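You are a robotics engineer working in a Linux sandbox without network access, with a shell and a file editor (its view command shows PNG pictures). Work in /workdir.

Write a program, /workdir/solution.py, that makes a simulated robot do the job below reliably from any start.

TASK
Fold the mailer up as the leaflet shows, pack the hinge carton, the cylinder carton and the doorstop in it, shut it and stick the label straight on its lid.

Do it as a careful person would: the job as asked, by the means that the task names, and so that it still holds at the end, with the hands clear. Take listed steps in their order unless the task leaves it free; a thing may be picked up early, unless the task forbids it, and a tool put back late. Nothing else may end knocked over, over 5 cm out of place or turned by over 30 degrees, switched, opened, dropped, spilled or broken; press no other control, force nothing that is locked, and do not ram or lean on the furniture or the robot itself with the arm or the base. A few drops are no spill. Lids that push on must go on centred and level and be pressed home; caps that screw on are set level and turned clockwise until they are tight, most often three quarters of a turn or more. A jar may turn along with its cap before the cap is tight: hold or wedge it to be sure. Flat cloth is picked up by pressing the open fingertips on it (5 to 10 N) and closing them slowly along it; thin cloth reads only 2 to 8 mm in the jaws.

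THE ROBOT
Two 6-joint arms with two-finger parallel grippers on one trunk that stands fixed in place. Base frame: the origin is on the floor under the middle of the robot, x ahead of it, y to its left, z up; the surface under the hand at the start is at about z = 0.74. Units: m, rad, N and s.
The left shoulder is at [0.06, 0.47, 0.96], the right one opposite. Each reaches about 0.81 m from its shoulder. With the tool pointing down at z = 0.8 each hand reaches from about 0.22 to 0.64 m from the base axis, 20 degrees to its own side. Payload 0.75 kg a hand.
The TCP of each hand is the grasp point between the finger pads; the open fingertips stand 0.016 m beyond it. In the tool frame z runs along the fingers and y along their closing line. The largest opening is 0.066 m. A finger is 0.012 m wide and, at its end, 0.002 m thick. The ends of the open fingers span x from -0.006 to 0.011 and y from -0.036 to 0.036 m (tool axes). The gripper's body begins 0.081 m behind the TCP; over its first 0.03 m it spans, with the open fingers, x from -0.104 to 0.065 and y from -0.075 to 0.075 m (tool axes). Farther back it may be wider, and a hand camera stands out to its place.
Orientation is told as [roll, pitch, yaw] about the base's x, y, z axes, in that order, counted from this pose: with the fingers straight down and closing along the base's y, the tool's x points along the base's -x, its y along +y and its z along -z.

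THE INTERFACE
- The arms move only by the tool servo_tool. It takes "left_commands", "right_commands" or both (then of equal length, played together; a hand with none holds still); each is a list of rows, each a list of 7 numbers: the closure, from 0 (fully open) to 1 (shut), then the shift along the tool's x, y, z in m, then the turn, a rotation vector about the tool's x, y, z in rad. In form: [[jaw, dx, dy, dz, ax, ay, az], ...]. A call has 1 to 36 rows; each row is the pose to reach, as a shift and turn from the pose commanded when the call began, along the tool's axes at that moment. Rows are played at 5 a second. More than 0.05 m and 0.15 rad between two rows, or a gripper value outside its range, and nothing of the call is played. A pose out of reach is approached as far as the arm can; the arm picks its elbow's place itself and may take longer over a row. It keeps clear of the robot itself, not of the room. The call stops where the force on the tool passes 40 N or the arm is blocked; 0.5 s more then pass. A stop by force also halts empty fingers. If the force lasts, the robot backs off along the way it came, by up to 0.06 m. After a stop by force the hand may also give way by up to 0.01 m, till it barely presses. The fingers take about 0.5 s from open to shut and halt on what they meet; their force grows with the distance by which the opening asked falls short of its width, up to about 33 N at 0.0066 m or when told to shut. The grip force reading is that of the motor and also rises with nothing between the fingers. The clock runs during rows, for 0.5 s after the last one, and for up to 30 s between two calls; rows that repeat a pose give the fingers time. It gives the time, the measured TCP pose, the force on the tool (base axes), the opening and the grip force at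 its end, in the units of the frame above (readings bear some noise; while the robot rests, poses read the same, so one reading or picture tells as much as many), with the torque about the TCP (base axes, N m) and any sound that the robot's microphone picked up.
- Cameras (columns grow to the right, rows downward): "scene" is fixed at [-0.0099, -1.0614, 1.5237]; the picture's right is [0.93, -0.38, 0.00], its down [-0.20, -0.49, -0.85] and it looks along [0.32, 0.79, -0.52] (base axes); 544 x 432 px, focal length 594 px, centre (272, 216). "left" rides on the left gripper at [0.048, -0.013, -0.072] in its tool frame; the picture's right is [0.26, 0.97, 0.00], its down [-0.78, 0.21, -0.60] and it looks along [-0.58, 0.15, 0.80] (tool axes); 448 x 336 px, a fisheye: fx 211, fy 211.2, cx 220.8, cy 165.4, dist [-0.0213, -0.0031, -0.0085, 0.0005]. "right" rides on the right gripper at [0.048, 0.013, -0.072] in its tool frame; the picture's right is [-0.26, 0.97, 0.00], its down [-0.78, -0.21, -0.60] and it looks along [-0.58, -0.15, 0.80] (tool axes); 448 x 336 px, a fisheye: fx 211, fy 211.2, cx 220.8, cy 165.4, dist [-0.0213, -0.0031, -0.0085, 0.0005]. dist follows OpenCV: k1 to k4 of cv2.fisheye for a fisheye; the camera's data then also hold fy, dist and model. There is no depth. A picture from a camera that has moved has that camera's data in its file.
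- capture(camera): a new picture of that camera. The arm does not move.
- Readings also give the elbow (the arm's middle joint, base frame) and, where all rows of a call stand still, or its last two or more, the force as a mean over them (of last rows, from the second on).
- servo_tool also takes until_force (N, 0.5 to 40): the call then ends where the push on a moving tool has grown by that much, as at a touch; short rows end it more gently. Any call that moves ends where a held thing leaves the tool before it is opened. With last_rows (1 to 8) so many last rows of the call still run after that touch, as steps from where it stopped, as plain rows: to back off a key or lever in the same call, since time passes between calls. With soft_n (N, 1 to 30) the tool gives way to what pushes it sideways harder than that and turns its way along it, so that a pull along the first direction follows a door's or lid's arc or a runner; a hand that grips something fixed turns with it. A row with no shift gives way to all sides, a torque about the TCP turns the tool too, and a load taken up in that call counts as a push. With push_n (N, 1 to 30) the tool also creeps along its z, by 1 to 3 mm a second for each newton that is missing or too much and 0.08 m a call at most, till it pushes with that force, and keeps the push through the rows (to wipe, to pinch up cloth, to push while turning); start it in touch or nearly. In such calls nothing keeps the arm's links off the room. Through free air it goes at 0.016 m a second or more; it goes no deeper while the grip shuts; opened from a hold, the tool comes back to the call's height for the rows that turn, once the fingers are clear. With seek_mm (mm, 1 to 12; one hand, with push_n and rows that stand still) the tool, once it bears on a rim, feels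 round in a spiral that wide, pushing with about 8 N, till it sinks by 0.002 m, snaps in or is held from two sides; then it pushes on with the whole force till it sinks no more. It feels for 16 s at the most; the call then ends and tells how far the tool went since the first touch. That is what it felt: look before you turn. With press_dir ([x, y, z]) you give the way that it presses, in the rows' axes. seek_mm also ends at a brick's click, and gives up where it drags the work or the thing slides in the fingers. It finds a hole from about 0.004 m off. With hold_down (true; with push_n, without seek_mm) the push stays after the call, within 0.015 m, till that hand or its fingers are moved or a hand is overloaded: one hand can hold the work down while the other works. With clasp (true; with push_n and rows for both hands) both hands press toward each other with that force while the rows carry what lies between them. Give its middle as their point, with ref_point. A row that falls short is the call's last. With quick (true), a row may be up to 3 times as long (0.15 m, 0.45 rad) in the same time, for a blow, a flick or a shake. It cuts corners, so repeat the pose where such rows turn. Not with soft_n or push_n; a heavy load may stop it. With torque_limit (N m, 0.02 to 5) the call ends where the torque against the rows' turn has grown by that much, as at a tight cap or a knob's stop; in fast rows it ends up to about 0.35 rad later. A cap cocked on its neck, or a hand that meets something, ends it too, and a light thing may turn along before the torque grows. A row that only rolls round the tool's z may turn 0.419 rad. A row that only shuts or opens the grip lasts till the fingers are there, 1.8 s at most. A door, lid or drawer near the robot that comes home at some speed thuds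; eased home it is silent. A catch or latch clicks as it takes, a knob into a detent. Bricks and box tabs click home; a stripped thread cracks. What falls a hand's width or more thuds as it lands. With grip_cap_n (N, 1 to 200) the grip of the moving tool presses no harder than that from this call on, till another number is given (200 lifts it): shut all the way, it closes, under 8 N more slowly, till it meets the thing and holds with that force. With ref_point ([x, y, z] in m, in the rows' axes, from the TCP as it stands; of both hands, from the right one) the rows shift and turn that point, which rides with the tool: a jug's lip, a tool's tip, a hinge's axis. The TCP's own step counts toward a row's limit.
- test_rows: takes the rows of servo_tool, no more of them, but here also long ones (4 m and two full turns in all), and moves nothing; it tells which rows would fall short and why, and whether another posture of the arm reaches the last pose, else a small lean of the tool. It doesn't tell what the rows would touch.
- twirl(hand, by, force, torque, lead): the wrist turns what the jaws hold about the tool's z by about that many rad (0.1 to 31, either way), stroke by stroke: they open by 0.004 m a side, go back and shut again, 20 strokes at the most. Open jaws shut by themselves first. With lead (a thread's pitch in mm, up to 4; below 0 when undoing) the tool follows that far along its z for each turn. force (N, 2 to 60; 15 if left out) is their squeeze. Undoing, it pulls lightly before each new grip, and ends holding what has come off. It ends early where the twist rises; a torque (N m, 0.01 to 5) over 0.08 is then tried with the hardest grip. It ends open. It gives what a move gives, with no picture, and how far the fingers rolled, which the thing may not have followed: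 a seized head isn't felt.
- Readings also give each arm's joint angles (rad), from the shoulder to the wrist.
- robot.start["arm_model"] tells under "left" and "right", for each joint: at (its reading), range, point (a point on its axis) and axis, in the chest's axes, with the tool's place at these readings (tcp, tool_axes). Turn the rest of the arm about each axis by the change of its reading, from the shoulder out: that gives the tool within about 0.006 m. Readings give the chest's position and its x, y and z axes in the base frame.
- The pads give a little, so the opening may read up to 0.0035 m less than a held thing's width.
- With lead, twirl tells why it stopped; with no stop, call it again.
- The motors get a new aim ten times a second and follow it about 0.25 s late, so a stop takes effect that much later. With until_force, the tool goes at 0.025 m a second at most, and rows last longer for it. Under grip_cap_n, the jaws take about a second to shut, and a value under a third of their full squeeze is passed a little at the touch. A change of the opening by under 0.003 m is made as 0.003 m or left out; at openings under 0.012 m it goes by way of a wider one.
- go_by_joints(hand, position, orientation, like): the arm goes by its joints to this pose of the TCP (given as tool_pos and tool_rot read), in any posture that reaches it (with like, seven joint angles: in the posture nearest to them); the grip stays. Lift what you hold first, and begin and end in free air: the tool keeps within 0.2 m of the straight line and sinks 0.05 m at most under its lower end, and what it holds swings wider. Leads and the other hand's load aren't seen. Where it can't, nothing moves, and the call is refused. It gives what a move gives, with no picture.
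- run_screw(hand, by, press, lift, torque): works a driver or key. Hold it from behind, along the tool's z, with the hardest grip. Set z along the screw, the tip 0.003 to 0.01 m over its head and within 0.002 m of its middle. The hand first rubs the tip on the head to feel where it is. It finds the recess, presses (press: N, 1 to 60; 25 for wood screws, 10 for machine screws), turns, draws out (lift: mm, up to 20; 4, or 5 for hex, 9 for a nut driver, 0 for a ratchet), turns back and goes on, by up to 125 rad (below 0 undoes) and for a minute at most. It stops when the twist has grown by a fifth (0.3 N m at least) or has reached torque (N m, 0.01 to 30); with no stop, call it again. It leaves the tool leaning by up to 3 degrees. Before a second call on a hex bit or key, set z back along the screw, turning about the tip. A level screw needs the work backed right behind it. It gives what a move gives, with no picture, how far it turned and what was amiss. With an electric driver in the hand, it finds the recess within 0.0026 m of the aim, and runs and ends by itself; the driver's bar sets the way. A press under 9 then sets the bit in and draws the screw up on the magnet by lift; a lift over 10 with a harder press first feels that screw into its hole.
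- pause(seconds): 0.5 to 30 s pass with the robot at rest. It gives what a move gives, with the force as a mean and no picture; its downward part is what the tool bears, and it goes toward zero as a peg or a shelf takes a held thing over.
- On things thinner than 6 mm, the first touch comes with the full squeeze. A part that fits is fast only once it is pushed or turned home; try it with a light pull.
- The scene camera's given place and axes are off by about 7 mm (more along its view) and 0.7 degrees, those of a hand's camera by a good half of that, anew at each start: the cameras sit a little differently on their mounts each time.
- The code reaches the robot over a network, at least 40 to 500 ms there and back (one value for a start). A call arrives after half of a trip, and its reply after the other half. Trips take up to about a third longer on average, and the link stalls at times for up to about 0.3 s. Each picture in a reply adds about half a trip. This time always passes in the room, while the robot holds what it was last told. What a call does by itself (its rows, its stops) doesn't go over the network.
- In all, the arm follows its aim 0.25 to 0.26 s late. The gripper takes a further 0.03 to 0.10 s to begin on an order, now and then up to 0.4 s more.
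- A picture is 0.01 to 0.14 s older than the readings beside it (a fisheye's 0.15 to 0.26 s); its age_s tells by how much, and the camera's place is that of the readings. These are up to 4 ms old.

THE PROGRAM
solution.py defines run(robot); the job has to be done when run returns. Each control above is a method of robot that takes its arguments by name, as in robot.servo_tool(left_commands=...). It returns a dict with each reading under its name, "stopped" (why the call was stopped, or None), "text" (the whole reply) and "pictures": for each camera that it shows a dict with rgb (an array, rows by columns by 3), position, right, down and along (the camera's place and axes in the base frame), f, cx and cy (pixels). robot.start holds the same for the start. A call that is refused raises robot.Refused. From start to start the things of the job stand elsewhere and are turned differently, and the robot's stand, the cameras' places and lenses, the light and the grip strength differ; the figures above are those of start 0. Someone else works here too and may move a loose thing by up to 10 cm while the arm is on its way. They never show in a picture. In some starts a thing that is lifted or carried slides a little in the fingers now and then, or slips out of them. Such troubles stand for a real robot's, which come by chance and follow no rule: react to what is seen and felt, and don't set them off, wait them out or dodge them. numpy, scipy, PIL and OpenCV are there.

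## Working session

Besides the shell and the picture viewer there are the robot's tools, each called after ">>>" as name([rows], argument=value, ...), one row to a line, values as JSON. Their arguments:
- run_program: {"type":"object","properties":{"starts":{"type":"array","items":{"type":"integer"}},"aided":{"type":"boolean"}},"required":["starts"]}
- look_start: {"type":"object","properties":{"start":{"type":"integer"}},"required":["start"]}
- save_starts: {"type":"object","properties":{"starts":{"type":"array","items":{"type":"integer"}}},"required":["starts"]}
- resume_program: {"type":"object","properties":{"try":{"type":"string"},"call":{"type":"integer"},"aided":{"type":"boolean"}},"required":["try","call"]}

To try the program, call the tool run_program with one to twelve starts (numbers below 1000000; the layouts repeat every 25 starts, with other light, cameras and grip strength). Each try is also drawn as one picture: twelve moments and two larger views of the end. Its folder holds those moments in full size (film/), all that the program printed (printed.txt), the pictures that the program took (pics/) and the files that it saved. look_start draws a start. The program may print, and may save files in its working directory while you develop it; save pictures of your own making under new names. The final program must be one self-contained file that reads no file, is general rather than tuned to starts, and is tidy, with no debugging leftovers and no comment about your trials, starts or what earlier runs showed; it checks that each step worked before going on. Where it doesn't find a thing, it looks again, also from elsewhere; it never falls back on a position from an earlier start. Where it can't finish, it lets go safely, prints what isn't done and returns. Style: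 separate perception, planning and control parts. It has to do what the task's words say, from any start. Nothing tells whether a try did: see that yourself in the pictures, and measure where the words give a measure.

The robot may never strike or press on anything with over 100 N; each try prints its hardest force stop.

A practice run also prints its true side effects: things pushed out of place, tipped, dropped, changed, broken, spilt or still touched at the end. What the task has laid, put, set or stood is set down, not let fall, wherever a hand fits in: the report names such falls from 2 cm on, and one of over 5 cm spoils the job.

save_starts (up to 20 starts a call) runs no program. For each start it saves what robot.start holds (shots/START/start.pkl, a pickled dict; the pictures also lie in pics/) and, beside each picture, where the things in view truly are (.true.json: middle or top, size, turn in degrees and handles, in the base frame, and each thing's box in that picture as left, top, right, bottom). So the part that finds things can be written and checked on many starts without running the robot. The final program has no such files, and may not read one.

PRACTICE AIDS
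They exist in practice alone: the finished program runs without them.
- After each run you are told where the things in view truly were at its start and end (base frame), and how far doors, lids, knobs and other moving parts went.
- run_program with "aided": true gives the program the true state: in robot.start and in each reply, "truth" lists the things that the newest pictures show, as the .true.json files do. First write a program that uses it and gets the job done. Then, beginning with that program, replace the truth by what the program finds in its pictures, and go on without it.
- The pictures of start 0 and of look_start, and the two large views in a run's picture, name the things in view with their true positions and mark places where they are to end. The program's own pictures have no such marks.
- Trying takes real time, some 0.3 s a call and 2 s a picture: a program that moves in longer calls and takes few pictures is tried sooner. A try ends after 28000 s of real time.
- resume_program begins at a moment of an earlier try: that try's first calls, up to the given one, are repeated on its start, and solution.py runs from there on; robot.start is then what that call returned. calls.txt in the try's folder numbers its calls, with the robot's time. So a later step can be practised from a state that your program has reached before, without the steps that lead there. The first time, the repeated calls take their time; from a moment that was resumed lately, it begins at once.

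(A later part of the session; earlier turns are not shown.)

```bash
cd /workdir && cat src/b_perception.py
```

```text
# ======================================================================================
# Perception
# ======================================================================================

def sample(image, pixels, fill=0.0):
    return map_coordinates(image, [pixels[..., 1], pixels[..., 0]], order=1, cval=fill)


class View:
    """A picture, with the best estimate of where its camera stood."""

    def __init__(self, name, data, joints, grippers):
        self.name, self.joints, self.grippers = name, joints, grippers
        self.lens = Lens(data)
        axes = np.column_stack([data["right"], data["down"], data["along"]])
        self.told = Pose(data["position"], Rotation.from_matrix(axes).as_matrix())
        self.pose = self.told
        self.rgb = np.asarray(data["rgb"], np.float32)
        r, g, b = (gaussian_filter(self.rgb[..., k], 0.6) for k in range(3))
        self.tone = r - 0.65 * g
        self.bright = np.maximum(np.maximum(r, g), b)
        self.redness, self.yellowness = (r - g) / (r + g + 8), (g - b) / (g + b + 8)
        self.card = ((self.redness > -0.04) & (self.redness < 0.25) & (r > 45)
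                     & (self.redness + self.yellowness > 0.13))
        self.table = (self.redness < -0.08) & (self.yellowness > -0.1) & (self.yellowness < 0.2)
        self.hidden = self.bright < 16

    def project(self, points):
        return self.lens.project(self.pose.inverse()(points))

    def rays(self, pixels):
        return self.lens.rays(pixels) @ self.pose.R.T

    def at_height(self, pixels, z):
        rays = self.rays(pixels)
        return self.pose.p + rays * (z - self.pose.p[2]) / np.minimum(rays[..., 2:], -1e-3)

    def hide_grippers(self, tips):
        """Mask what the grippers cover, given the poses of their fingertips."""
        cover = np.zeros(self.tone.shape, np.uint8)
        for hand, tip in tips.items():
            parts = gripper_parts(self.grippers[hand])
            for part in parts[:4] if hand == self.name else parts:
                points = self.pose.inverse()(tip(part))
                if hand != self.name and points[:, 2].min() < 0.01:
                    continue
                shares = np.linspace(0, 1, 5)[:, None, None, None]
                points = (points[:, None] * shares + points[None] * (1 - shares)).reshape(-1, 3)
                pixels = self.lens.project(points[points[:, 2] > -0.01]).clip(-2000, 2000)
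                if len(pixels) > 2:
                    cv2.fillConvexPoly(cover, cv2.convexHull(pixels.astype(np.int32)), 1)
        cover = cv2.dilate(cover, np.ones((9, 9))) > 0
        grey = (np.abs(self.redness) < 0.07) & (np.abs(self.redness + self.yellowness) < 0.12)
        body = (grey & (self.bright < 110)) | (self.bright < 16)
        body |= cover & ~self.table & ((self.bright < 85) | ~self.card)
        body = cv2.morphologyEx(body.astype(np.uint8), cv2.MORPH_OPEN, np.ones((4, 4)))
        self.hidden = cv2.dilate(body, np.ones((3, 3))) > 0

    def seen(self, pixels):
        return sample(self.hidden.astype(np.float32), pixels, 1.0) < 0.2


class Rim:
    """Points spaced along the outlines of all panels and slots of the flat blank."""

    STEP = 5 * MM

    def __init__(self):
        names, points, outward = [], [], []
        for name, panel in PANELS.items():
            corners = panel.corners
            lines = list(zip(corners, np.roll(corners, -1, 0)))
            if name == "floor":
                for sx in (1, -1):
                    for sy in (1, -1):
                        a, b, c, d = (np.array([sx * x, sy * y, 0]) * MM + EZ * CARD / 2
                                      for x, y in ((20, 93), (45, 93), (45, 98), (20, 98)))
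                        lines += [(b, a), (a, d), (c, b)] if sx * sy > 0 else [(a, b), (d, a), (b, c)]
            for a, b in lines:
                count = max(1, int(np.linalg.norm(b - a) / self.STEP))
                for share in (np.arange(count) + 0.5) / count:
                    point = a + (b - a) * share
                    notch = point[0] < -0.124 and abs(point[1]) < 0.014
                    tab = abs(point[1]) > 0.232 and 0.017 < abs(point[0]) < 0.046
                    if not notch and not tab:
                        names.append(name)
                        points.append(point)
                        outward.append(np.cross(unit(b - a), EZ))
        self.row = np.array([list(PANELS).index(name) for name in names])
        self.points, self.outward = np.array(points), np.array(outward)
        self.moved_by = np.array([[hinge in carried_by(name) for hinge in HINGES] for name in names])
        self.slot = (self.row == 0) & (np.abs(self.points[:, 0]) < 0.05) & (np.abs(self.points[:, 1]) < 0.1)


RIM = Rim()


class Edges:
    """The edges that a mailer of a given shape would show in a view."""

    def __init__(self, mailer, view, only=None):
        eye = view.pose.p
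        index = np.arange(len(RIM.row)) if only is None else np.flatnonzero(only)
        row = RIM.row[index]
        Rs = np.array([frame.R for frame in (mailer.frame[name] for name in PANELS)])
        ps = np.array([mailer.frame[name].p for name in PANELS])
        normal = Rs[row, :, 2]
        points = np.einsum("nij,nj->ni", Rs[row], RIM.points[index]) + ps[row]
        outward = np.einsum("nij,nj->ni", Rs[row], RIM.outward[index])
        facing = (unit(eye - points) * normal).sum(1)
        points = points + normal * np.sign(facing)[:, None] * CARD / 2
        pixels = view.project(points)
        along = unit(view.project(points + np.cross(normal, outward) * 1e-4) - pixels)
        across = np.column_stack([-along[:, 1], along[:, 0]])
        across *= np.sign(((view.project(points + outward * 1e-4) - pixels) * across).sum(1))[:, None]
        keep = view.seen(pixels) & (np.abs(facing) > 0.15)
        index, row, points, pixels, across, normal = (
            v[keep] for v in (index, row, points, pixels, across, normal))
        depth = np.linalg.norm(points - eye, axis=1)
        own = np.arange(len(PANELS))[:, None] == row
        inside = np.where(own, np.inf, mailer.cast(eye, view.rays(pixels - across * 1.0)))
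        beyond = np.where(own, np.inf, mailer.cast(eye, view.rays(pixels + across * 3.0)))
        behind, neighbour = beyond.min(0), Rs[beyond.argmin(0), :, 2]
        outline = np.isinf(behind)
        flush = (np.abs((neighbour * normal).sum(1)) > 0.85) & (np.abs(behind - depth) < 0.02)
        keep = (inside.min(0) > depth - 0.002) & (outline | (~flush & (behind > depth - 0.006)))
        keep &= ~(RIM.slot[index] & ~outline)
        self.index, self.points, self.pixels, self.across, self.outline = (
            v[keep] for v in (index, points, pixels, across, outline))

    def strength(self, view, offsets):
        """How much each place across each edge looks like that edge, from 0 to 1."""
        places = self.pixels[:, None] + offsets[None, :, None] * self.across[:, None]
        step = self.across[:, None]
        near, far = sample(view.tone, places - step * 0.7), sample(view.tone, places + step * 0.7)
        contrast = (near - far) / (sample(view.tone, places - step * 2).clip(0) + 25)
        inner = np.abs(near - far) / ((near + far).clip(0) / 2 + 25)
        card, table = view.card.astype(np.float32), view.table.astype(np.float32)
        from_card = sample(card, places - step * 2)
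        to_card = np.minimum(sample(card, places + step * 2.5), sample(card, places + step * 5))
        to_table = np.maximum(sample(table, places + step * 2.5), sample(table, places + step * 5))
        to_other = np.where(RIM.slot[self.index, None], 1.0, (1 - to_card) * (0.5 + 0.5 * to_table))
        value = np.where(self.outline[:, None], contrast.clip(0) * 3 * to_other, inner * 5 * to_card)
        value *= from_card * view.seen(places + step * 2) * view.seen(places - step * 2)
        return value / (1 + value)

    def search(self, view, reach):
        """The offset of the likeliest true edge from each expected one, and a weight for it."""
        offsets = np.arange(-np.ceil(reach.max()) - 1, np.ceil(reach.max()) + 1.01, 0.5)
        value = self.strength(view, offsets)
        mid, before, after = value[:, 1:-1], value[:, :-2], value[:, 2:]
        peak = (mid >= before) & (mid > after) & (np.abs(offsets[1:-1]) <= reach[:, None])
        best = (peak * mid * np.exp(-(offsets[1:-1] / reach[:, None]) ** 2)).argmax(1)
        rows = np.arange(len(best))
        a, b, c = before[rows, best], mid[rows, best], after[rows, best]
        offset = offsets[1:-1][best] + 0.25 * (a - c) / np.minimum(a - 2 * b + c, -1e-6)
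        weight = peak[rows, best] * ((b - 0.2) / 0.25).clip(0, 1) * np.where(self.outline, 1.0, 0.5)
        return offset, weight

    def slopes(self, mailer, view):
        """How the edges move in the picture with the mailer's place, its creases and the camera."""
        moves = [view.project(self.points + axis * 1e-5) - self.pixels for axis in np.eye(3)]
        pull = np.column_stack([(move * self.across).sum(1) for move in moves]) / 1e-5
        columns = [pull[:, :2], np.cross(self.points - mailer.base.p, pull)[:, 2:]]
        for k, name in enumerate(HINGES):
            pivot, axis = mailer.hinge(name)
            columns.append((np.cross(self.points - pivot, pull) @ axis * RIM.moved_by[self.index, k])[:, None])
        return np.hstack(columns + [-pull, -np.cross(self.points - view.pose.p, pull)])


def top_view(view, image, corner, size, cell, z):
    """An image of a view as seen from above: rows run along x, columns along y."""
    x, y = np.meshgrid(*(corner[k] + np.arange(size[k]) * cell for k in (0, 1)), indexing="ij")
    points = np.stack([x, y, np.full_like(x, z)], -1)
    pixels = view.project(points)
    ahead = (points - view.pose.p) @ view.pose.R[:, 2] > 0.02
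    return sample(image.astype(np.float32), pixels) * (view.seen(pixels) & ahead)


def match_blank(views, yaws, near=None):
    """The place (x, y, yaw) where the flat blank best fits the views, and the share that fits."""
    cell, half = 4 * MM, 85
    corner, size = np.array([-0.25, -0.75]), (300, 376)
    plan = sum(top_view(v, v.card * 1.0 - v.table, corner, size, cell, TABLE_Z) for v in views).clip(-1, 1)
    plan = plan.astype(np.float32)
    best = (-np.inf, None, 0.0)
    for yaw in yaws:
        shape = np.zeros((2 * half + 1,) * 2, np.uint8)
        for panel in PANELS.values():
            outline = (panel.corners @ turn(EZ * yaw).T)[:, 1::-1] / cell + half
            cv2.fillConvexPoly(shape, np.round(outline * 8).astype(np.int32), 1, shift=3)
        band = cv2.dilate(shape, np.ones((15, 15))) - cv2.erode(shape, np.ones((15, 15)))
        pattern = ((2.0 * shape - 1) * band + 0.3 * shape).astype(np.float32)
        score = cv2.matchTemplate(plan, pattern, cv2.TM_CCORR)
        xs, ys = (corner[k] + (np.arange(score.shape[k]) + half) * cell for k in (0, 1))
        if near is not None:
            score[np.hypot(xs[:, None] - near[0], ys[None] - near[1]) > near[2]] = -np.inf
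        i, j = np.unravel_index(score.argmax(), score.shape)
        if score[i, j] > best[0]:
            best = (score[i, j], np.array([xs[i], ys[j], yaw]), score[i, j] / np.abs(pattern).sum())
    return best[1:]


class Estimator:
    """A Kalman filter over the mailer's shape and the errors of the arms' and cameras' readings."""

    SHAPE = 3 + len(HINGES)
    ARM_SPREAD = np.r_[np.array([1, 0.8, 0.8, 2.5, 2.5, 2.5]) * DEG,       # joint offsets
                       np.array([2, 2, 5]) * MM,                            # the arm's foot
                       np.array([1, 1, 3]) * MM,                            # the gripper on the wrist
                       np.full(3, 3 * MM), np.full(3, 0.35 * DEG)]          # the camera on the gripper
    SCENE_SPREAD = np.r_[np.full(3, 8 * MM), np.full(3, 0.7 * DEG)]
    JITTER = np.r_[np.full(3, 0.8 * MM), np.full(3, 0.2 * DEG)]
    # Silhouettes of the open fingers as (x, z) in mm from the TCP: the camera's side, the far side.
    FINGERS = ([(28, -34), (10, 15.7), (0, 15.9), (-1.9, -39.7)],
               [(21.7, -22.4), (9.6, 16), (0.2, 16), (-9, -22)])

    def __init__(self, kinematics):
        self.kinematics = kinematics
        n, m = self.SHAPE, len(self.ARM_SPREAD)
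        self.part = {"left": slice(n, n + m), "right": slice(n + m, n + 2 * m),
                     "scene": slice(n + 2 * m, n + 2 * m + 6)}
        spread = np.r_[0.03, 0.03, 0.1, np.full(len(HINGES), 1e-3),
                       self.ARM_SPREAD, self.ARM_SPREAD, self.SCENE_SPREAD]
        self.x, self.P = np.zeros(len(spread)), np.diag(spread ** 2)

    @staticmethod
    def shape(x):
        return Mailer(x[:3], zip(HINGES, x[3:]))

    @property
    def mailer(self):
        return self.shape(self.x)

    def _index(self, name):
        return 3 + HINGES.index(name)

    def doubt(self, name):
        """The standard deviation of a crease's angle, in degrees."""
        k = self._index(name)
        return np.sqrt(self.P[k, k]) / DEG

    def _reset(self, k, value, spread):
        self.P[k, :] = self.P[:, k] = 0
        self.x[k], self.P[k, k] = value, spread ** 2

    def expect(self, angles, spread):
        """Take creases to be at about these angles, give or take `spread` (degrees)."""
        for name, angle in angles.items():
            self._reset(self._index(name), angle * DEG, spread * DEG)

    def expect_place(self, place, shift, spin):
        for k, spread in enumerate((shift, shift, spin)):
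            self._reset(k, place[k], spread)

    def loosen(self, shift=0.0, spin=0.0, creases=None):
        """Allow for the mailer having slid, and for creases having moved (by degrees)."""
        self.P[[0, 1, 2], [0, 1, 2]] += np.array([shift, shift, spin]) ** 2
        for name, spread in (creases or {}).items():
            self.P[self._index(name), self._index(name)] += (spread * DEG) ** 2

    def fix_calibration(self):
        self.P[self.SHAPE:, :] = self.P[:, self.SHAPE:] = 0

    def raise_arm(self, hand, by):
        """Correct the height of a hand's fingertips, leaving its camera where it was."""
        e = self.x[self.part[hand]]
        e[11] -= by
        e[14] += by

    def tool(self, hand, q):
        """Where the TCP truly is at these joint readings."""
        e = self.x[self.part[hand]]
        return self.kinematics[hand].forward(q + e[:6]).shifted(e[6:9]) @ Pose(e[9:12])

    def tip(self, hand, q):
        return self.tool(hand, q) @ Pose(TIP)

    def joints_for(self, hand, tip, near=None):
        """The joint readings at which the fingertips truly take a pose, or None."""
        e = self.x[self.part[hand]]
        goal = tip.shifted(-e[6:9]) @ Pose(-TIP - e[9:12])
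        q = self.kinematics[hand].inverse(goal, None if near is None else near + e[:6])
        return None if q is None else q - e[:6]

    def _mount(self, view):
        """A hand camera's pose on its gripper."""
        e = self.x[self.part[view.name]]
        told = self.kinematics[view.name].forward(view.joints[view.name]).inverse() @ view.told
        return Pose(told.p + e[12:15], turn(e[15:18]) @ told.R)

    def place(self, view):
        """Set a view's camera pose; return how that pose depends on the state."""
        part = self.part[view.name]
        e, slopes = self.x[part], np.zeros((6, len(self.x)))
        if view.name == "scene":
            view.pose = Pose(view.told.p + e[:3], turn(e[3:]) @ view.told.R)
            slopes[:, part] = np.eye(6)
        else:
            q = view.joints[view.name]
            tool = self.tool(view.name, q)
            view.pose = tool @ self._mount(view)
            joints = self.kinematics[view.name].jacobian(q + e[:6], view.pose.p - e[6:9])
            both = np.kron(np.eye(2), tool.R)
            slopes[:, part] = np.hstack([joints, np.eye(6)[:, :3], both[:, :3], both])
        view.hide_grippers({hand: self.tip(hand, view.joints[hand]) for hand in HANDS})
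        return slopes

    def fit_fingers(self, views):
        """Find how a hand camera sits on its mount, from its pictures of the open fingers."""
        view = views[0]
        image = gaussian_filter(np.max([v.rgb.max(2) for v in views], 0).clip(0, 130), 0.6)
        shifts = np.mgrid[-22:22.1:0.5, -22:22.1:0.5].reshape(2, -1).T
        for outline, side in zip(self.FINGERS, (-SIDE[view.name], SIDE[view.name])):
            mount = self._mount(view)
            corners = np.array([(x, side * 32.7, z) for x, z in outline]) * MM
            pixels = view.lens.project(mount.inverse()(corners))
            points, normals = [], []
            for a, b in zip(pixels[:-1], pixels[1:]):
                length, along = np.linalg.norm(b - a), unit(b - a)
                normal = np.array([-along[1], along[0]])
                normal *= np.sign(normal @ (a + b - pixels[0] - pixels[-1]))
                for point in a + np.arange(1.5, length - 1, 1.5)[:, None] * along:
                    if np.linalg.norm(point - pixels[1]) < 35:
                        points.append(point)
                        normals.append(normal)
            places, normals = shifts[:, None] + np.array(points), np.array(normals) * 0.7
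            shift = shifts[(sample(image, places + normals) - sample(image, places - normals)).mean(1).argmax()]
            end = corners[1:3].mean(0)
            H, first = np.zeros((2, len(self.x))), self.part[view.name].start + 12
            for k, d in enumerate(np.eye(6) * 1e-5):
                moved = Pose(mount.p + d[:3], turn(d[3:]) @ mount.R)
                H[:, first + k] = (view.lens.project(moved.inverse()(end))
                                   - view.lens.project(mount.inverse()(end))) / 1e-5
            gain = self.P @ H.T @ np.linalg.inv(H @ self.P @ H.T + np.eye(2) * 0.6 ** 2)
            self.x, self.P = self.x + gain @ shift, self.P - gain @ H @ self.P

    def observe(self, view, start=None):
        """Fit the mailer to a view. Return the share of its expected outline that was found.
        `start` is a first guess of the camera's error, as a shift and a turn."""
        n = self.SHAPE
        A = np.vstack([np.eye(len(self.x))[:n], self.place(view)])
        S = A @ self.P @ A.T + np.diag(np.r_[np.full(n, 1e-10), self.JITTER ** 2])
        prior, camera = np.linalg.inv(S), view.pose
        z, fitted = np.zeros(n + 6), S
        if start is not None:
            z[n:] = start
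        for loose in (1.0, 0.6, 0.35, 0.2, 0.1, 0.0, 0.0):
            mailer = self.shape(self.x[:n] + z[:n])
            view.pose = Pose(camera.p + z[n:n + 3], turn(z[n + 3:]) @ camera.R)
            edges = Edges(mailer, view)
            if len(edges.index) < 12:
                view.pose = camera
                return 0.0
            J = edges.slopes(mailer, view)
            spread = np.sqrt(((J @ (S * loose ** 2 + fitted * (loose < 1))) * J).sum(1))
            reach = (2.5 * spread + 2.5).clip(0, 8 + 24 * loose)
            offset, weight = edges.search(view, reach)
            scale, step = np.maximum(reach / 4, 0.8), np.zeros(n + 6)
            for _ in range(6):
                miss = offset - J @ step
                w = weight / (1 + (miss / scale / 1.5) ** 2) ** 2 / (2.5 * scale) ** 2
                fitted = np.linalg.inv(J.T @ (J * w[:, None]) + prior)
                step = fitted @ (J.T @ (w * offset) - prior @ z)
            z = z + step
        self.edges, self.found = edges, (weight > 0.2) & (np.abs(miss) < 1.6)
        share = self.found[edges.outline].sum() / (edges.outline.sum() + 5)
        if share > 0.4:
            gain = self.P @ A.T @ prior
            self.x, self.P = self.x + gain @ z, self.P - gain @ (S - fitted) @ gain.T
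        else:
            view.pose = camera
        return share

    def observe_flat(self, view):
        """As observe, for the flat blank and a camera whose pose may still be far off."""
        self.place(view)
        x, y, yaw = self.x[:3]
        seen, _ = match_blank([view], yaw + np.arange(-10, 11, 2.5) * DEG, (x, y, 0.06))
        fix = on_table(x, y, yaw) @ on_table(*seen).inverse()
        return self.observe(view, np.r_[fix(view.pose.p) - view.pose.p, rotvec(fix.R)])
```

```bash
cd /workdir && cat src/c_control.py && cat src/d_planning.py
```

```text
# ======================================================================================
# Control
# ======================================================================================

OPEN, SHUT = 0.0, 1.0


def closure(opening):
    return float(np.clip(1 - opening / MAX_OPENING, 0, 1))


def resample(start, waypoints, speed, spin):
    """Holds a row apart along waypoints, at `speed` m/s and `spin` rad/s at most."""
    holds = [start] + list(waypoints)
    seconds = [max(*np.divide(a.gap(b), (speed, spin)), abs(a.opening - b.opening) / speed) + 1e-6
               for a, b in zip(holds[:-1], holds[1:])]
    clock = np.r_[0, np.cumsum(seconds)]
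    rows = []
    for t in np.linspace(0, clock[-1], int(np.ceil(clock[-1] * 5)) + 1)[1:]:
        k = min(np.searchsorted(clock, t) - 1, len(seconds) - 1)
        rows.append(holds[k].toward(holds[k + 1], (t - clock[k]) / seconds[k]))
    return rows


class Arm:
    """One arm's readings and commands. Its joints trail their commands by sag and friction,
    so each command leads the aim by the `lag` expected for the way the joint is moving."""

    FRICTION = np.array([2.5, 6.0, 6.7, 1.5, 3.5, 3.0]) * 1e-3

    def __init__(self, hand, kinematics):
        self.hand, self.kinematics = hand, kinematics
        self.q = self.aim = kinematics.home
        self.trim = np.zeros(6)
        self.lag = self.band(self.q)[0] * 0.7
        self.command = kinematics.forward(self.aim + self.lag)
        self.jaw, self.opening, self.force, self.touching = OPEN, MAX_OPENING, np.zeros(3), False

    def read(self, reply):
        self.q = np.array(reply[f"{self.hand}_joint angles"])[Kinematics.JOINTS]
        self.opening = reply[f"{self.hand}_opening"]
        self.force = np.array(reply[f"{self.hand}_force"])

    def band(self, q):
        """The middle and the half width of the lag of each joint."""
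        pose, points, _ = self.kinematics.chain(q)
        lever = np.linalg.norm((0.55 * pose.p + 0.45 * points[4] - points[1])[:2])
        shoulder = np.eye(6)[1] * lever
        return -0.046 * shoulder, self.FRICTION + 0.025 * shoulder

    def start_from_reading(self):
        """Outside contact, take the arm to be where it reads."""
        if not self.touching:
            self.aim, self.lag = self.q, self.aim + self.lag - self.q

    def stopped(self):
        self.aim, self.lag = self.q, self.band(self.q)[0]
        self.command = self.kinematics.forward(self.q + self.lag)

    def arrived(self):
        """Learn from where a free move ended."""
        self.trim = self.trim + 0.25 * (self.aim - self.q).clip(-0.01, 0.01)

    def lead(self, aim):
        """Advance the aim by one row; return the pose to command for it."""
        middle, half = self.band(aim)
        step = aim - self.aim
        settled = 1 - np.exp(-np.abs(step) / 0.004)
        self.lag = self.lag + (middle + self.trim + np.sign(step) * half - self.lag) * settled
        self.aim = aim
        return self.kinematics.forward(aim + self.lag)


class Rig:
    """The robot, moved in terms of where its fingertips truly are."""

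    ROWS = 36

    def __init__(self, robot):
        self.robot = robot
        chest = np.array(robot.start["chest position"]).round(3)
        self.arms = {hand: Arm(hand, Kinematics(robot.start["arm_model"][hand], chest)) for hand in HANDS}
        self.estimator = Estimator({hand: arm.kinematics for hand, arm in self.arms.items()})
        self.heard = ""
        self._read(robot.start)

    def _read(self, reply):
        for arm in self.arms.values():
            arm.read(reply)
        self.heard += " ".join(line for line in reply["text"].splitlines() if "sound" in line or "heard" in line)

    def tip(self, hand):
        return Hold(self.estimator.tip(hand, self.arms[hand].q), self.arms[hand].opening)

    def aim(self, hand):
        return Hold(self.estimator.tip(hand, self.arms[hand].aim), (1 - self.arms[hand].jaw) * MAX_OPENING)

    def pressing(self, hand, hold, newtons):
        """The hold to aim at so that fingertips which touch at `hold` press down with a force."""
        lever = np.linalg.norm((hold.p - self.arms[hand].kinematics.points[1])[:2])
        return hold.shifted(-EZ * newtons * lever ** 2 / 0.32 * MM)

    def felt(self, hand, height):
        """Take note that the fingertips rest on something at a known height."""
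        hold = self.tip(hand)
        lowest = hold(np.vstack(gripper_parts(hold.opening)))[:, 2].min()
        self.estimator.raise_arm(hand, np.clip(height - lowest, -4 * MM, 4 * MM))

    def view(self, name, data):
        view = View(name, data, {hand: arm.q for hand, arm in self.arms.items()},
                    {hand: arm.opening for hand, arm in self.arms.items()})
        self.estimator.place(view)
        return view

    def look(self, name):
        return self.view(name, self.robot.capture(camera=name)["pictures"][name])

    def wait(self, seconds=0.5):
        self._read(self.robot.pause(seconds=seconds))

    def joint_path(self, hand, poses, q=None):
        """Joint readings along a path, or None if the arm cannot follow it smoothly."""
        q, path = self.arms[hand].aim if q is None else q, []
        for pose in poses:
            q = self.estimator.joints_for(hand, pose, q)
            if q is None or q[2] < 0.25:
                return None
            path.append(q)
        return path

    def play(self, tracks, rest=0, carrying=False, **options):
        """Play one hold a row for each hand in `tracks`, then `rest` still rows.
        Return why the robot stopped early, or None."""
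        count = max(len(track) for track in tracks.values()) + rest
        plans = {}
        for hand, track in tracks.items():
            path = self.joint_path(hand, track)
            if path is None:
                raise Setback(f"the {hand} arm cannot reach {np.round(track[-1].p, 3)}")
            plan = [(q, closure(hold.opening)) for q, hold in zip(path, track)]
            plans[hand] = plan + plan[-1:] * (count - len(plan))
        steps = []
        for k in range(count):
            goals = {hand: self.arms[hand].lead(plan[k][0]) for hand, plan in plans.items()}
            last = steps[-1] if steps else {hand: (self.arms[hand].command,) for hand in plans}
            gaps = np.array([last[hand][0].gap(goals[hand]) for hand in plans])
            pieces = int((gaps / (0.048, 0.145)).max()) + 1
            steps += [{hand: (last[hand][0].toward(goals[hand], (i + 1) / pieces), plans[hand][k][1])
                       for hand in plans} for i in range(pieces)]
        while steps:
            stop = self._send(steps[:self.ROWS], options)
            if stop and (carrying or "left the tool" not in stop):
                return stop
            row = re.search(r"row (\d+)", stop or "")
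            steps = steps[int(row.group(1)) if row else self.ROWS:]
        for hand, plan in plans.items():
            self.arms[hand].aim = plan[-1][0]
            if not self.arms[hand].touching and len(plan) > 3:
                self.arms[hand].arrived()
        return None

    def _send(self, steps, options, resume=True):
        commands = {}
        for hand in steps[0]:
            arm = self.arms[hand]
            moves = [(arm.command.inverse() @ step[hand][0], step[hand][1]) for step in steps]
            commands[f"{hand}_commands"] = [[float(jaw), *move.p.tolist(), *rotvec(move.R).tolist()]
                                            for move, jaw in moves]
            arm.command, arm.jaw = steps[-1][hand]
        reply = self.robot.servo_tool(**commands, **options)
        self._read(reply)
        lost = "out of reach" in reply["text"]
        if reply["stopped"] or lost:
            for hand in steps[0]:
                self.arms[hand].stopped()
        if reply["stopped"] and resume:
            for arm in self.arms.values():
                if arm.hand not in steps[0]:        # a stop slackens the idle hand too
                    wanted, arm.command = arm.command, arm.kinematics.forward(arm.q + arm.band(arm.q)[0])
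                    self._send([{arm.hand: (arm.command.toward(wanted, share), arm.jaw)}
                                for share in (0.5, 1)], {}, False)
        return reply["stopped"] or ("out of reach" if lost else None)

    def move(self, paths, speed=0.14, touching=False, rest=0, spin=0.55, **options):
        """Move hands through waypoints. `touching` tells that they end up pressing on something."""
        tracks = {}
        for hand, waypoints in paths.items():
            self.arms[hand].start_from_reading()
            self.arms[hand].touching = touching
            tracks[hand] = resample(self.aim(hand), waypoints, speed, spin)
        return self.play(tracks, rest, **options)

    def swing(self, goals):
        """Take hands to far holds joint by joint, so that each wrist turns the way it can."""
        tracks = {}
        for hand, goal in goals.items():
            arm = self.arms[hand]
            arm.touching = False
            arm.start_from_reading()
            end = self.estimator.joints_for(hand, goal)
            if end is None:
                raise Setback(f"the {hand} arm cannot reach {np.round(goal.p, 3)}")
            start = self.aim(hand)
            count = int(max(np.abs(end - arm.aim).max() / 0.135, *np.divide(start.gap(goal), (0.04, 0.135)))) + 1
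            tracks[hand] = [Hold(self.estimator.tip(hand, arm.aim + (end - arm.aim) * share),
                                 start.opening + (goal.opening - start.opening) * share)
                            for share in np.linspace(0, 1, count + 1)[1:]]
        return self.play(tracks)

    def follow(self, routes, openings, **options):
        """Take free hands along routes given as joint readings."""
        tracks = {}
        for hand, route in routes.items():
            arm = self.arms[hand]
            arm.touching = False
            arm.start_from_reading()
            tracks[hand] = []
            for a, b in zip(route[:-1], route[1:]):
                gap = self.estimator.tip(hand, a).gap(self.estimator.tip(hand, b))
                count = int(max(np.abs(b - a).max() / 0.135, *np.divide(gap, (0.036, 0.135)))) + 1
                tracks[hand] += [Hold(self.estimator.tip(hand, q), openings[hand])
                                 for q in np.linspace(a, b, count + 1)[1:]] 
                tracks[hand] += tracks[hand][-1:]
        return self.play(tracks, **options)

    def settle(self, hand, goal, within=1.2 * MM):
        """Bring a free hand exactly to a pose."""
        for _ in range(3):
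            if self.tip(hand).gap(goal)[0] < within:
                break
            self.move({hand: [goal]}, 0.05, rest=1)

    def grip(self, hand, jaw, **options):
        """Open or shut a hand where it is."""
        self._send([{hand: (self.arms[hand].command, jaw)}] * 3, options)
        return self.arms[hand].opening


# ======================================================================================
# Planning
# ======================================================================================

class Obstacles:
    """A cloud of points that a hand has to keep clear of, besides the table and the robot's stand."""

    STAND_X, STAND_Z = 0.175, 0.86
    PLANES = [np.unique(ConvexHull(part).equations.round(5), axis=0) for part in gripper_parts(0)]
    LOAD = block((-48, 48), (-30, 30), (-20, 8))

    def __init__(self, clouds, loaded=False):
        self.points = np.vstack([np.empty((0, 3)), *clouds])
        self.loaded = loaded

    def clearance(self, hold, table=True):
        """How far a gripper at this hold is from the nearest obstacle (below 0: in it)."""
        parts = gripper_parts(hold.opening) + [self.LOAD] * self.loaded
        corners = hold(np.vstack(parts))
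        least = np.maximum(corners[:, 0] - self.STAND_X, corners[:, 2] - self.STAND_Z).min() + 0.02
        least = min(least, 0.06, corners[:, 2].min() - TABLE_Z if table else 1.0)
        points = hold.inverse()(self.points)
        points = points[(np.abs(points - (-0.025, 0, -0.115)) < (0.145, 0.135, 0.185)).all(1)]
        for k, part in enumerate(parts):
            gaps = np.maximum(part.min(0) - points, points - part.max(0)).max(1)
            if k in (0, 2):
                near = points[gaps < least] - EY * (1 - k) * hold.opening / 2
                gaps = np.maximum(gaps[gaps < least], (near @ self.PLANES[k][:, :3].T + self.PLANES[k][:, 3]).max(1))
            least = gaps.min(initial=least)
        return least


def arm_cloud(estimator, hand, q, opening):
    """Points on a gripper and its forearm."""
    hold = estimator.tip(hand, q)
    parts = gripper_parts(opening)
    fingers = [np.linspace(part[:4], part[-4:], 5).reshape(-1, 3) for part in parts[0:3:2]]
    joints = estimator.kinematics[hand].chain(q)[1]
    forearm = np.linspace(joints[2], joints[4], 16)[:, None] + np.vstack([np.eye(3), -np.eye(3)]) * 0.03
    return np.vstack([hold(np.vstack(fingers + [box_cloud(part) for part in parts[4:]])), forearm.reshape(-1, 3)])


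def find_route(estimator, hand, start, goal, opening, obstacles, margin):
    """Joint readings, from `start` to `goal`, between which the hand can move straight with room to spare."""
    def hold(q):
        return Hold(estimator.tip(hand, q), opening)

    nodes, ends = [start, goal], [hold(start), hold(goal)]
    tight = [min(obstacles.clearance(end), margin) - 1.5 * MM for end in ends]
    for q, end in zip((start, goal), ends):
        out, other = EY * SIDE[hand], ends[end is ends[0]]
        shifts = [EZ * 0.04, EZ * 0.09, EZ * 0.15, -end.R[:, 2] * 0.05, -end.R[:, 2] * 0.1,
                  out * 0.1, out * 0.2, out * 0.1 + EZ * 0.08, out * 0.2 + EZ * 0.08,
                  -EX * 0.04 + EZ * 0.08, -EX * 0.06 + out * 0.12 + EZ * 0.08, other.p - end.p + EZ * 0.08,
                  np.array([0.33, SIDE[hand] * 0.3, 0.92]) - end.p]
        found = (estimator.joints_for(hand, end.shifted(shift), q) for shift in shifts)
        nodes += [q for q in found if q is not None and q[2] > 0.25 and obstacles.clearance(hold(q)) > margin * 0.8]

    def length(a, b):
        return np.linalg.norm((a - b) * (0.5, 0.5, 0.35, 0.15, 0.25, 0.12))

    def free(a, b):
        shares = np.linspace(0, 1, int(length(a, b) / 0.015) + 3)[1:-1]
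        for share in shares[np.argsort(np.arange(len(shares)) % 4, kind="stable")]:
            q = a + (b - a) * share
            wanted = min(margin * 0.8, *(room + 0.12 * length(q, end) for room, end in zip(tight, (start, goal))))
            if obstacles.clearance(hold(q)) < wanted:
                return False
        return True

    queue, reached = [(0.0, 0.0, [0])], set()
    while queue:
        _, cost, path = heapq.heappop(queue)
        last = nodes[path[-1]]
        if path[-1] in reached or (len(path) > 1 and not free(nodes[path[-2]], last)):
            continue
        if path[-1] == 1:
            return [nodes[k] for k in path]
        reached.add(path[-1])
        for k, node in enumerate(nodes):
            if k not in reached:
                further = cost + length(last, node) + 0.01
                heapq.heappush(queue, (further + length(node, goal), further, path + [k]))
    return None


# Strokes are laid out for the left hand, in the mailer's frame, in mm and degrees.

def at(point, axes, opening=66.0, finger=0):
    """The hold that puts one fingertip (+1 or -1 along the tool's y), or their middle, at a point."""
    middle = np.asarray(point, float) - axes[:, 1] * finger * opening / 2
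    return Hold(Pose(middle * MM, axes), opening * MM)


def resting(hold, z):
    """The same hold at the height at which its lowest point is at z."""
    return hold.shifted(EZ * (z * MM - hold(np.vstack(gripper_parts(hold.opening)))[:, 2].min()))


def on_panel(name, angles, pose, opening):
    """A hold that rides on a panel, given as if the blank lay flat."""
    shape = Mailer((0, 0, 0), {hinge: angles.get(hinge, 0) * DEG for hinge in HINGES})
    return Hold(shape.base.inverse() @ shape.frame[name] @ pose, opening * MM)


class Flap:
    """A flap with a level crease, worked by a hand whose jaws close across that crease."""

    def __init__(self, crease, outward, length, looking, forward=0):
        self.forward = forward
        self.crease, self.outward, self.length, self.looking = np.array([*crease, 0.0]), outward, length, looking
        self.finger = int(np.sign(self.axes(0)[:, 1] @ outward))

    def axes(self, tilt, forward=0):
        return turn(np.cross(EZ, self.outward) * tilt * DEG) @ leaning(0, forward, self.looking)

    def point(self, radius, angle, behind=1.4):
        """A point at or `behind` the middle of the card when the flap is folded up by `angle`."""
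        c, s = np.cos(angle * DEG), np.sin(angle * DEG)
        return self.crease + self.outward * (radius * c + behind * s) + EZ * (1.4 + radius * s - behind * c)

    def outer_finger(self, point, tilt, opening=66.0):
        return at(point, self.axes(tilt, self.forward), opening, self.finger)

    def prise(self, forward, top, jaws=66.0):
        """One finger on the table at the flap's edge, one on the card behind its crease; then rock."""
        corner = EZ * 5 * np.sin(forward * DEG)
        anchor = self.crease + self.outward * (self.length + 1 - jaws) + EZ * 2.8

        def edge(gap, z):
            return at(self.point(self.length + gap, 0) + EZ * z + corner, self.axes(7, forward), jaws, self.finger)

        def rocked(angle):
            span = self.point(self.length + 1, angle) - anchor
            tilt = -np.arctan2(span[2], span @ self.outward) / DEG
            return at(anchor + corner, self.axes(tilt, forward), np.linalg.norm(span), -self.finger)

        return ([edge(12, 70), edge(8, 8)], [edge(5, -1), edge(-1, -1)],
                [rocked(angle) for angle in np.linspace(0, top, 8)])

    def scoop(self, tilt, opening):
        """Slide the outer finger along the table under the raised edge."""
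        return [resting(self.outer_finger(self.point(self.length + gap, 0), tilt, opening), z)
                for gap, z in ((15, 45), (13, 7), (8, -0.5), (-6, -0.5))]


WALL_SIDE = {"back": 1, "front": -1}
# How the ear is bent and how the fingers swivel on it (degrees), at each angle of its wall.
WALL_ANGLES = (0, 22, 44, 66, 88, 110, 132, 146)
EAR_BEND = (45, 45, 30, 15, 0, -15, -30, -38)
EAR_SWIVEL = {"back": (0, 15, 30, 45, 45, 45, 45, 45), "front": (-8, 10, 29, 43, 47, 52, 52, 52)}


def ear_flap(wall):
    s = WALL_SIDE[wall]
    return Flap((s * 95, 100), EY, 55.4, 180 if s > 0 else 0, EAR_SWIVEL[wall][0])


def ear_pinch(wall, angle, opening=0.0):
    """The hold on an ear by which its wall is folded to `angle`."""
    s = WALL_SIDE[wall]
    bend, swivel = (np.interp(angle, WALL_ANGLES, table) for table in (EAR_BEND, EAR_SWIVEL[wall]))
    axes = turn(-EZ * s * swivel * DEG) @ leaning(-90, 90, ear_flap(wall).looking)
    pose = Pose(np.array([s * 97, 126, 1.4]) * MM, axes)
    return on_panel(f"left {wall} ear", {wall: angle, f"left {wall} ear": bend}, pose, opening)


def inner_wall_hold(z):
    return at((0, 212, z), leaning(-90, 8, 90))


def ear_sweep(wall, wall_angle, last=140):
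    """Shut fingers push an ear in from behind."""
    s, ear = WALL_SIDE[wall], f"left {wall} ear"
    axes = leaning(-90, 42, 180) if s > 0 else leaning(-92, 45, 0)

    def key(angle, behind):
        point = Pose(np.array([s * 90, 141, -behind]) * MM)
        return Hold(Pose(on_panel(ear, {wall: wall_angle, ear: angle}, point, 0).p, axes), 0.0)

    first = key(0, 36)
    return [first.backed(0.05), first] + [key(angle, np.interp(angle, (10, 90), (14, 3)))
                                          for angle in np.linspace(10, last, 7)]


SIDE_WALL = Flap((0, 103.2), EY, 129.4, 0)


def front_hold(x=-61.5, z=36, opening=0):
    """The hold on the front wall from above."""
    return at((x, 58, z), leaning(0, 0, 90), opening)


def side_lift():
    """One finger goes under the side's raised edge and stands the side up."""
    def key(radius, angle, tilt, forward):
        return at(SIDE_WALL.point(radius, angle, 2) - EX * 10, SIDE_WALL.axes(tilt, forward), 50, SIDE_WALL.finger)

    under = [key(150, 25, 38, 0), key(146, 5.5, 38, 0), key(114, 7, 38, 0)]
    rise = [key(113, *row) for row in ((18, 38, 0), (32, 38, 0), (46, 35, 3), (60, 28, 10), (74, 22, 18), (88, 20, 22))]
    away = [key(113, 65, 24, 15), key(113, 45, 30, 8), key(160, 40, 30, 8)]
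    return under, rise, away


def ear_clamp(wall_angle, ear_angle=68):
    """Level fingers bear on the back ear's corner and draw its wall up, till they lie across both ears."""
    angles = {"back": wall_angle, "left back ear": ear_angle}
    x, y, z = on_panel("left back ear", angles, Pose(np.array([107.4, 155.4, 1.4]) * MM), 0).p / MM
    axes = leaning(-90, 75, -90)
    bearing = np.array([x - 8, y, z + 9 * np.tan(max(wall_angle - 60, 0) * DEG)])
    return at(bearing - axes @ (13, 0, -38), axes, 4)


def side_roll():
    """The inner fingertip stands the side up and rolls it over; then the jaws close on the double wall."""
    def key(y, z, tilt, forward, opening):
        return at((-7, y, z), SIDE_WALL.axes(tilt, forward), opening, -SIDE_WALL.finger)

    def rolled(angle, radius, tilt, opening):
        c, s = np.cos(angle * DEG), np.sin(angle * DEG)
        return key(103.2 - 3.5 * (1 - c) - radius * s + 3 * c, 64.6 + 3.5 * s + radius * c + 3 * s,
                   tilt, 22, opening)

    stand = [key(*SIDE_WALL.point(radius, angle, 4)[1:], tilt, forward, 8) for radius, angle, tilt, forward
             in ((160, 32, 42, 0), (122, 30, 42, 0), (120, 45, 40, 2), (118, 60, 30, 10), (117, 75, 22, 18))]
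    roll = [rolled(*row) for row in ((0, 54, 20, 8), (25, 52, 18, 8), (50, 49, 15, 25), (75, 47, 10, 55),
                                     (100, 47, 5, 60), (120, 49, 0, 56), (138, 52, 0, 45), (152, 54, 0, 36))]
    return stand, roll, at((-7, 99.8, 17), SIDE_WALL.axes(0, 22), 0)


def on_tuck(lid, tuck, radius, axes, opening, y=40, behind=-1.4):
    """A hold at a point of the tuck flap, `radius` from its crease."""
    point = Pose(np.array([244.3 + radius, y, -behind]) * MM)
    return Hold(Pose(on_panel("tuck", {"back": 89, "lid": lid, "tuck": tuck}, point, 0).p, axes), opening * MM)


def tuck_fork(lid, tuck, radius, opening):
    """The jaws straddle the tuck flap from its free edge."""
    return on_tuck(lid, tuck, radius, leaning(0, lid + tuck - 1, -90), opening, 62)


def wing_sweep(last=175):
    """Shut fingers push a wing in from behind."""
    axes = leaning(-72, 55, 180)

    def key(angle, behind):
        point = Pose(np.array([196, 134, -behind]) * MM)
        return Hold(Pose(on_panel("left wing", {"back": 89, "left wing": angle}, point, 0).p, axes), 0.0)

    first = key(0, 33)
    return [first.backed(0.05), first] + [key(angle, np.interp(angle, (10, 90), (14, 3)))
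                                          for angle in np.linspace(10, last, 7)]


def tuck_pinch(lid, tuck, opening, y=78):
    """The hold on the tuck flap from its side."""
    return on_tuck(lid, tuck, 26, turn(-EY * (lid + tuck - 1) * DEG) @ tool_axes(-EY, -EZ), opening, y)


def backstop(gap=0):
    """Open fingers behind the back wall, so that the box cannot slide away."""
    return at((67 + gap, 28, 33), tool_axes(np.array([-0.38, -0.6, -0.7]), EX), 54)


def on_lid(lid, radius, behind, y):
    """A point of the lid's outer face, `radius` from its crease."""
    return on_panel("lid", {"back": 89, "lid": lid}, Pose(np.array([124.7 + radius, y, -behind]) * MM), 0).p / MM


def lid_cradle(lid, tuck):
    """One finger folds the tuck flap and leads it in behind the front wall; the other shuts the lid."""
    y = -16

    def axes(tilt):
        return turn(-EY * tilt * DEG) @ leaning(-90, 14, -90)

    def both(lid, tuck, radius, tilt, opening):
        return at(on_tuck(lid, tuck, radius, np.eye(3), 0, y, 1).p / MM, axes(tilt), opening, -1)

    def rear_only(lid, tilt):
        return at(on_lid(lid, 90, 0, y), axes(tilt), 40, 1)

    first = both(lid, tuck, 36, 20, 50)
    fold = [both(*row) for row in ((43, 50, 38, 24, 50), (51, 60, 38, 28, 50), (53, 74, 38, 32, 50),
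                                   (54, 90, 38, 36, 50), (55, 106, 38, 40, 46), (56, 122, 38, 42, 38),
                                   (63, 121, 37, 42, 36), (69, 114, 33, 42, 36))]
    return [first.shifted(EZ * 0.02), first] + fold, [rear_only(76, 25), rear_only(84, 5), rear_only(91, -5)]


class LabelGrip:
    """A pinch of the right hand on the label's near end, laid out in the label's frame: the origin on the
    table under its middle, x along its length. `tilt` tells how flat the fingers lie along the label."""

    HALF, TAB, DEPTH = 40.0, 26.7, 13.0

    def __init__(self, tilt, swivel, looking):
        self.bend = (90 - tilt) * DEG
        self.axes = turn(-EY * tilt * DEG) @ leaning(90, swivel, looking)

    def key(self, x, z, opening=0.0):
        """The hold with the lower fingertip at (x, z)."""
        return at((x, 0, z), self.axes, opening, -int(np.sign(self.axes[0, 1])))

    def pinched(self, level):
        """Where the fingertips are when the label lies at a level with its end bent up."""
        rest = self.TAB - self.DEPTH
        return self.TAB - self.HALF - rest * np.cos(self.bend), level + 0.5 + rest * np.sin(self.bend)

    def take(self, level):
        x, z = self.pinched(level)
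        under, low = self.DEPTH - self.HALF, level - 4 - self.DEPTH * np.tan(self.bend)
        wide = (level + 7 - low) / np.cos(self.bend)
        return ([self.key(-48, low, wide), self.key(under, low, wide)],
                [self.key(under, level, wide), self.key(x, z, 16), self.key(x, z)],
                [self.key(x + 2, z + 15), self.key(x + 10, z + 40), self.key(x + 10, z + 80)])

    def lay(self, level):
        """The far end touches first; then the hand swings down about it."""
        free = 2 * self.HALF - self.DEPTH
        x, z = self.pinched(level)
        arc = [(self.HALF - free * np.cos(a), level + free * np.sin(a)) for a in (self.bend + 4 * DEG) * np.array([1, 0.75, 0.5])]
        over = self.key(arc[0][0], arc[0][1] + 10)
        return over, [self.key(*point) for point in arc] + [self.key(x, z + 1)]

    def leave(self, level):
        x, z = self.pinched(level)
        return [self.key(x, z, 16), self.key(x - 10, z - 2, 16), self.key(x - 20, z + 2, 16), self.key(x - 20, z + 40, 16)]


def lid_hold(z):
    """The left hand's shut fingers on the lid, just beyond the label's far end."""
    return at((50, 0, z), leaning(-115, 32, -25), 0)


def smoothing(x, y, z, opening):
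    """The right hand's fingertips on the label; as they open, they wipe it from its middle to its ends."""
    return at((x, y, z), leaning(90, 14, 90), opening)
```

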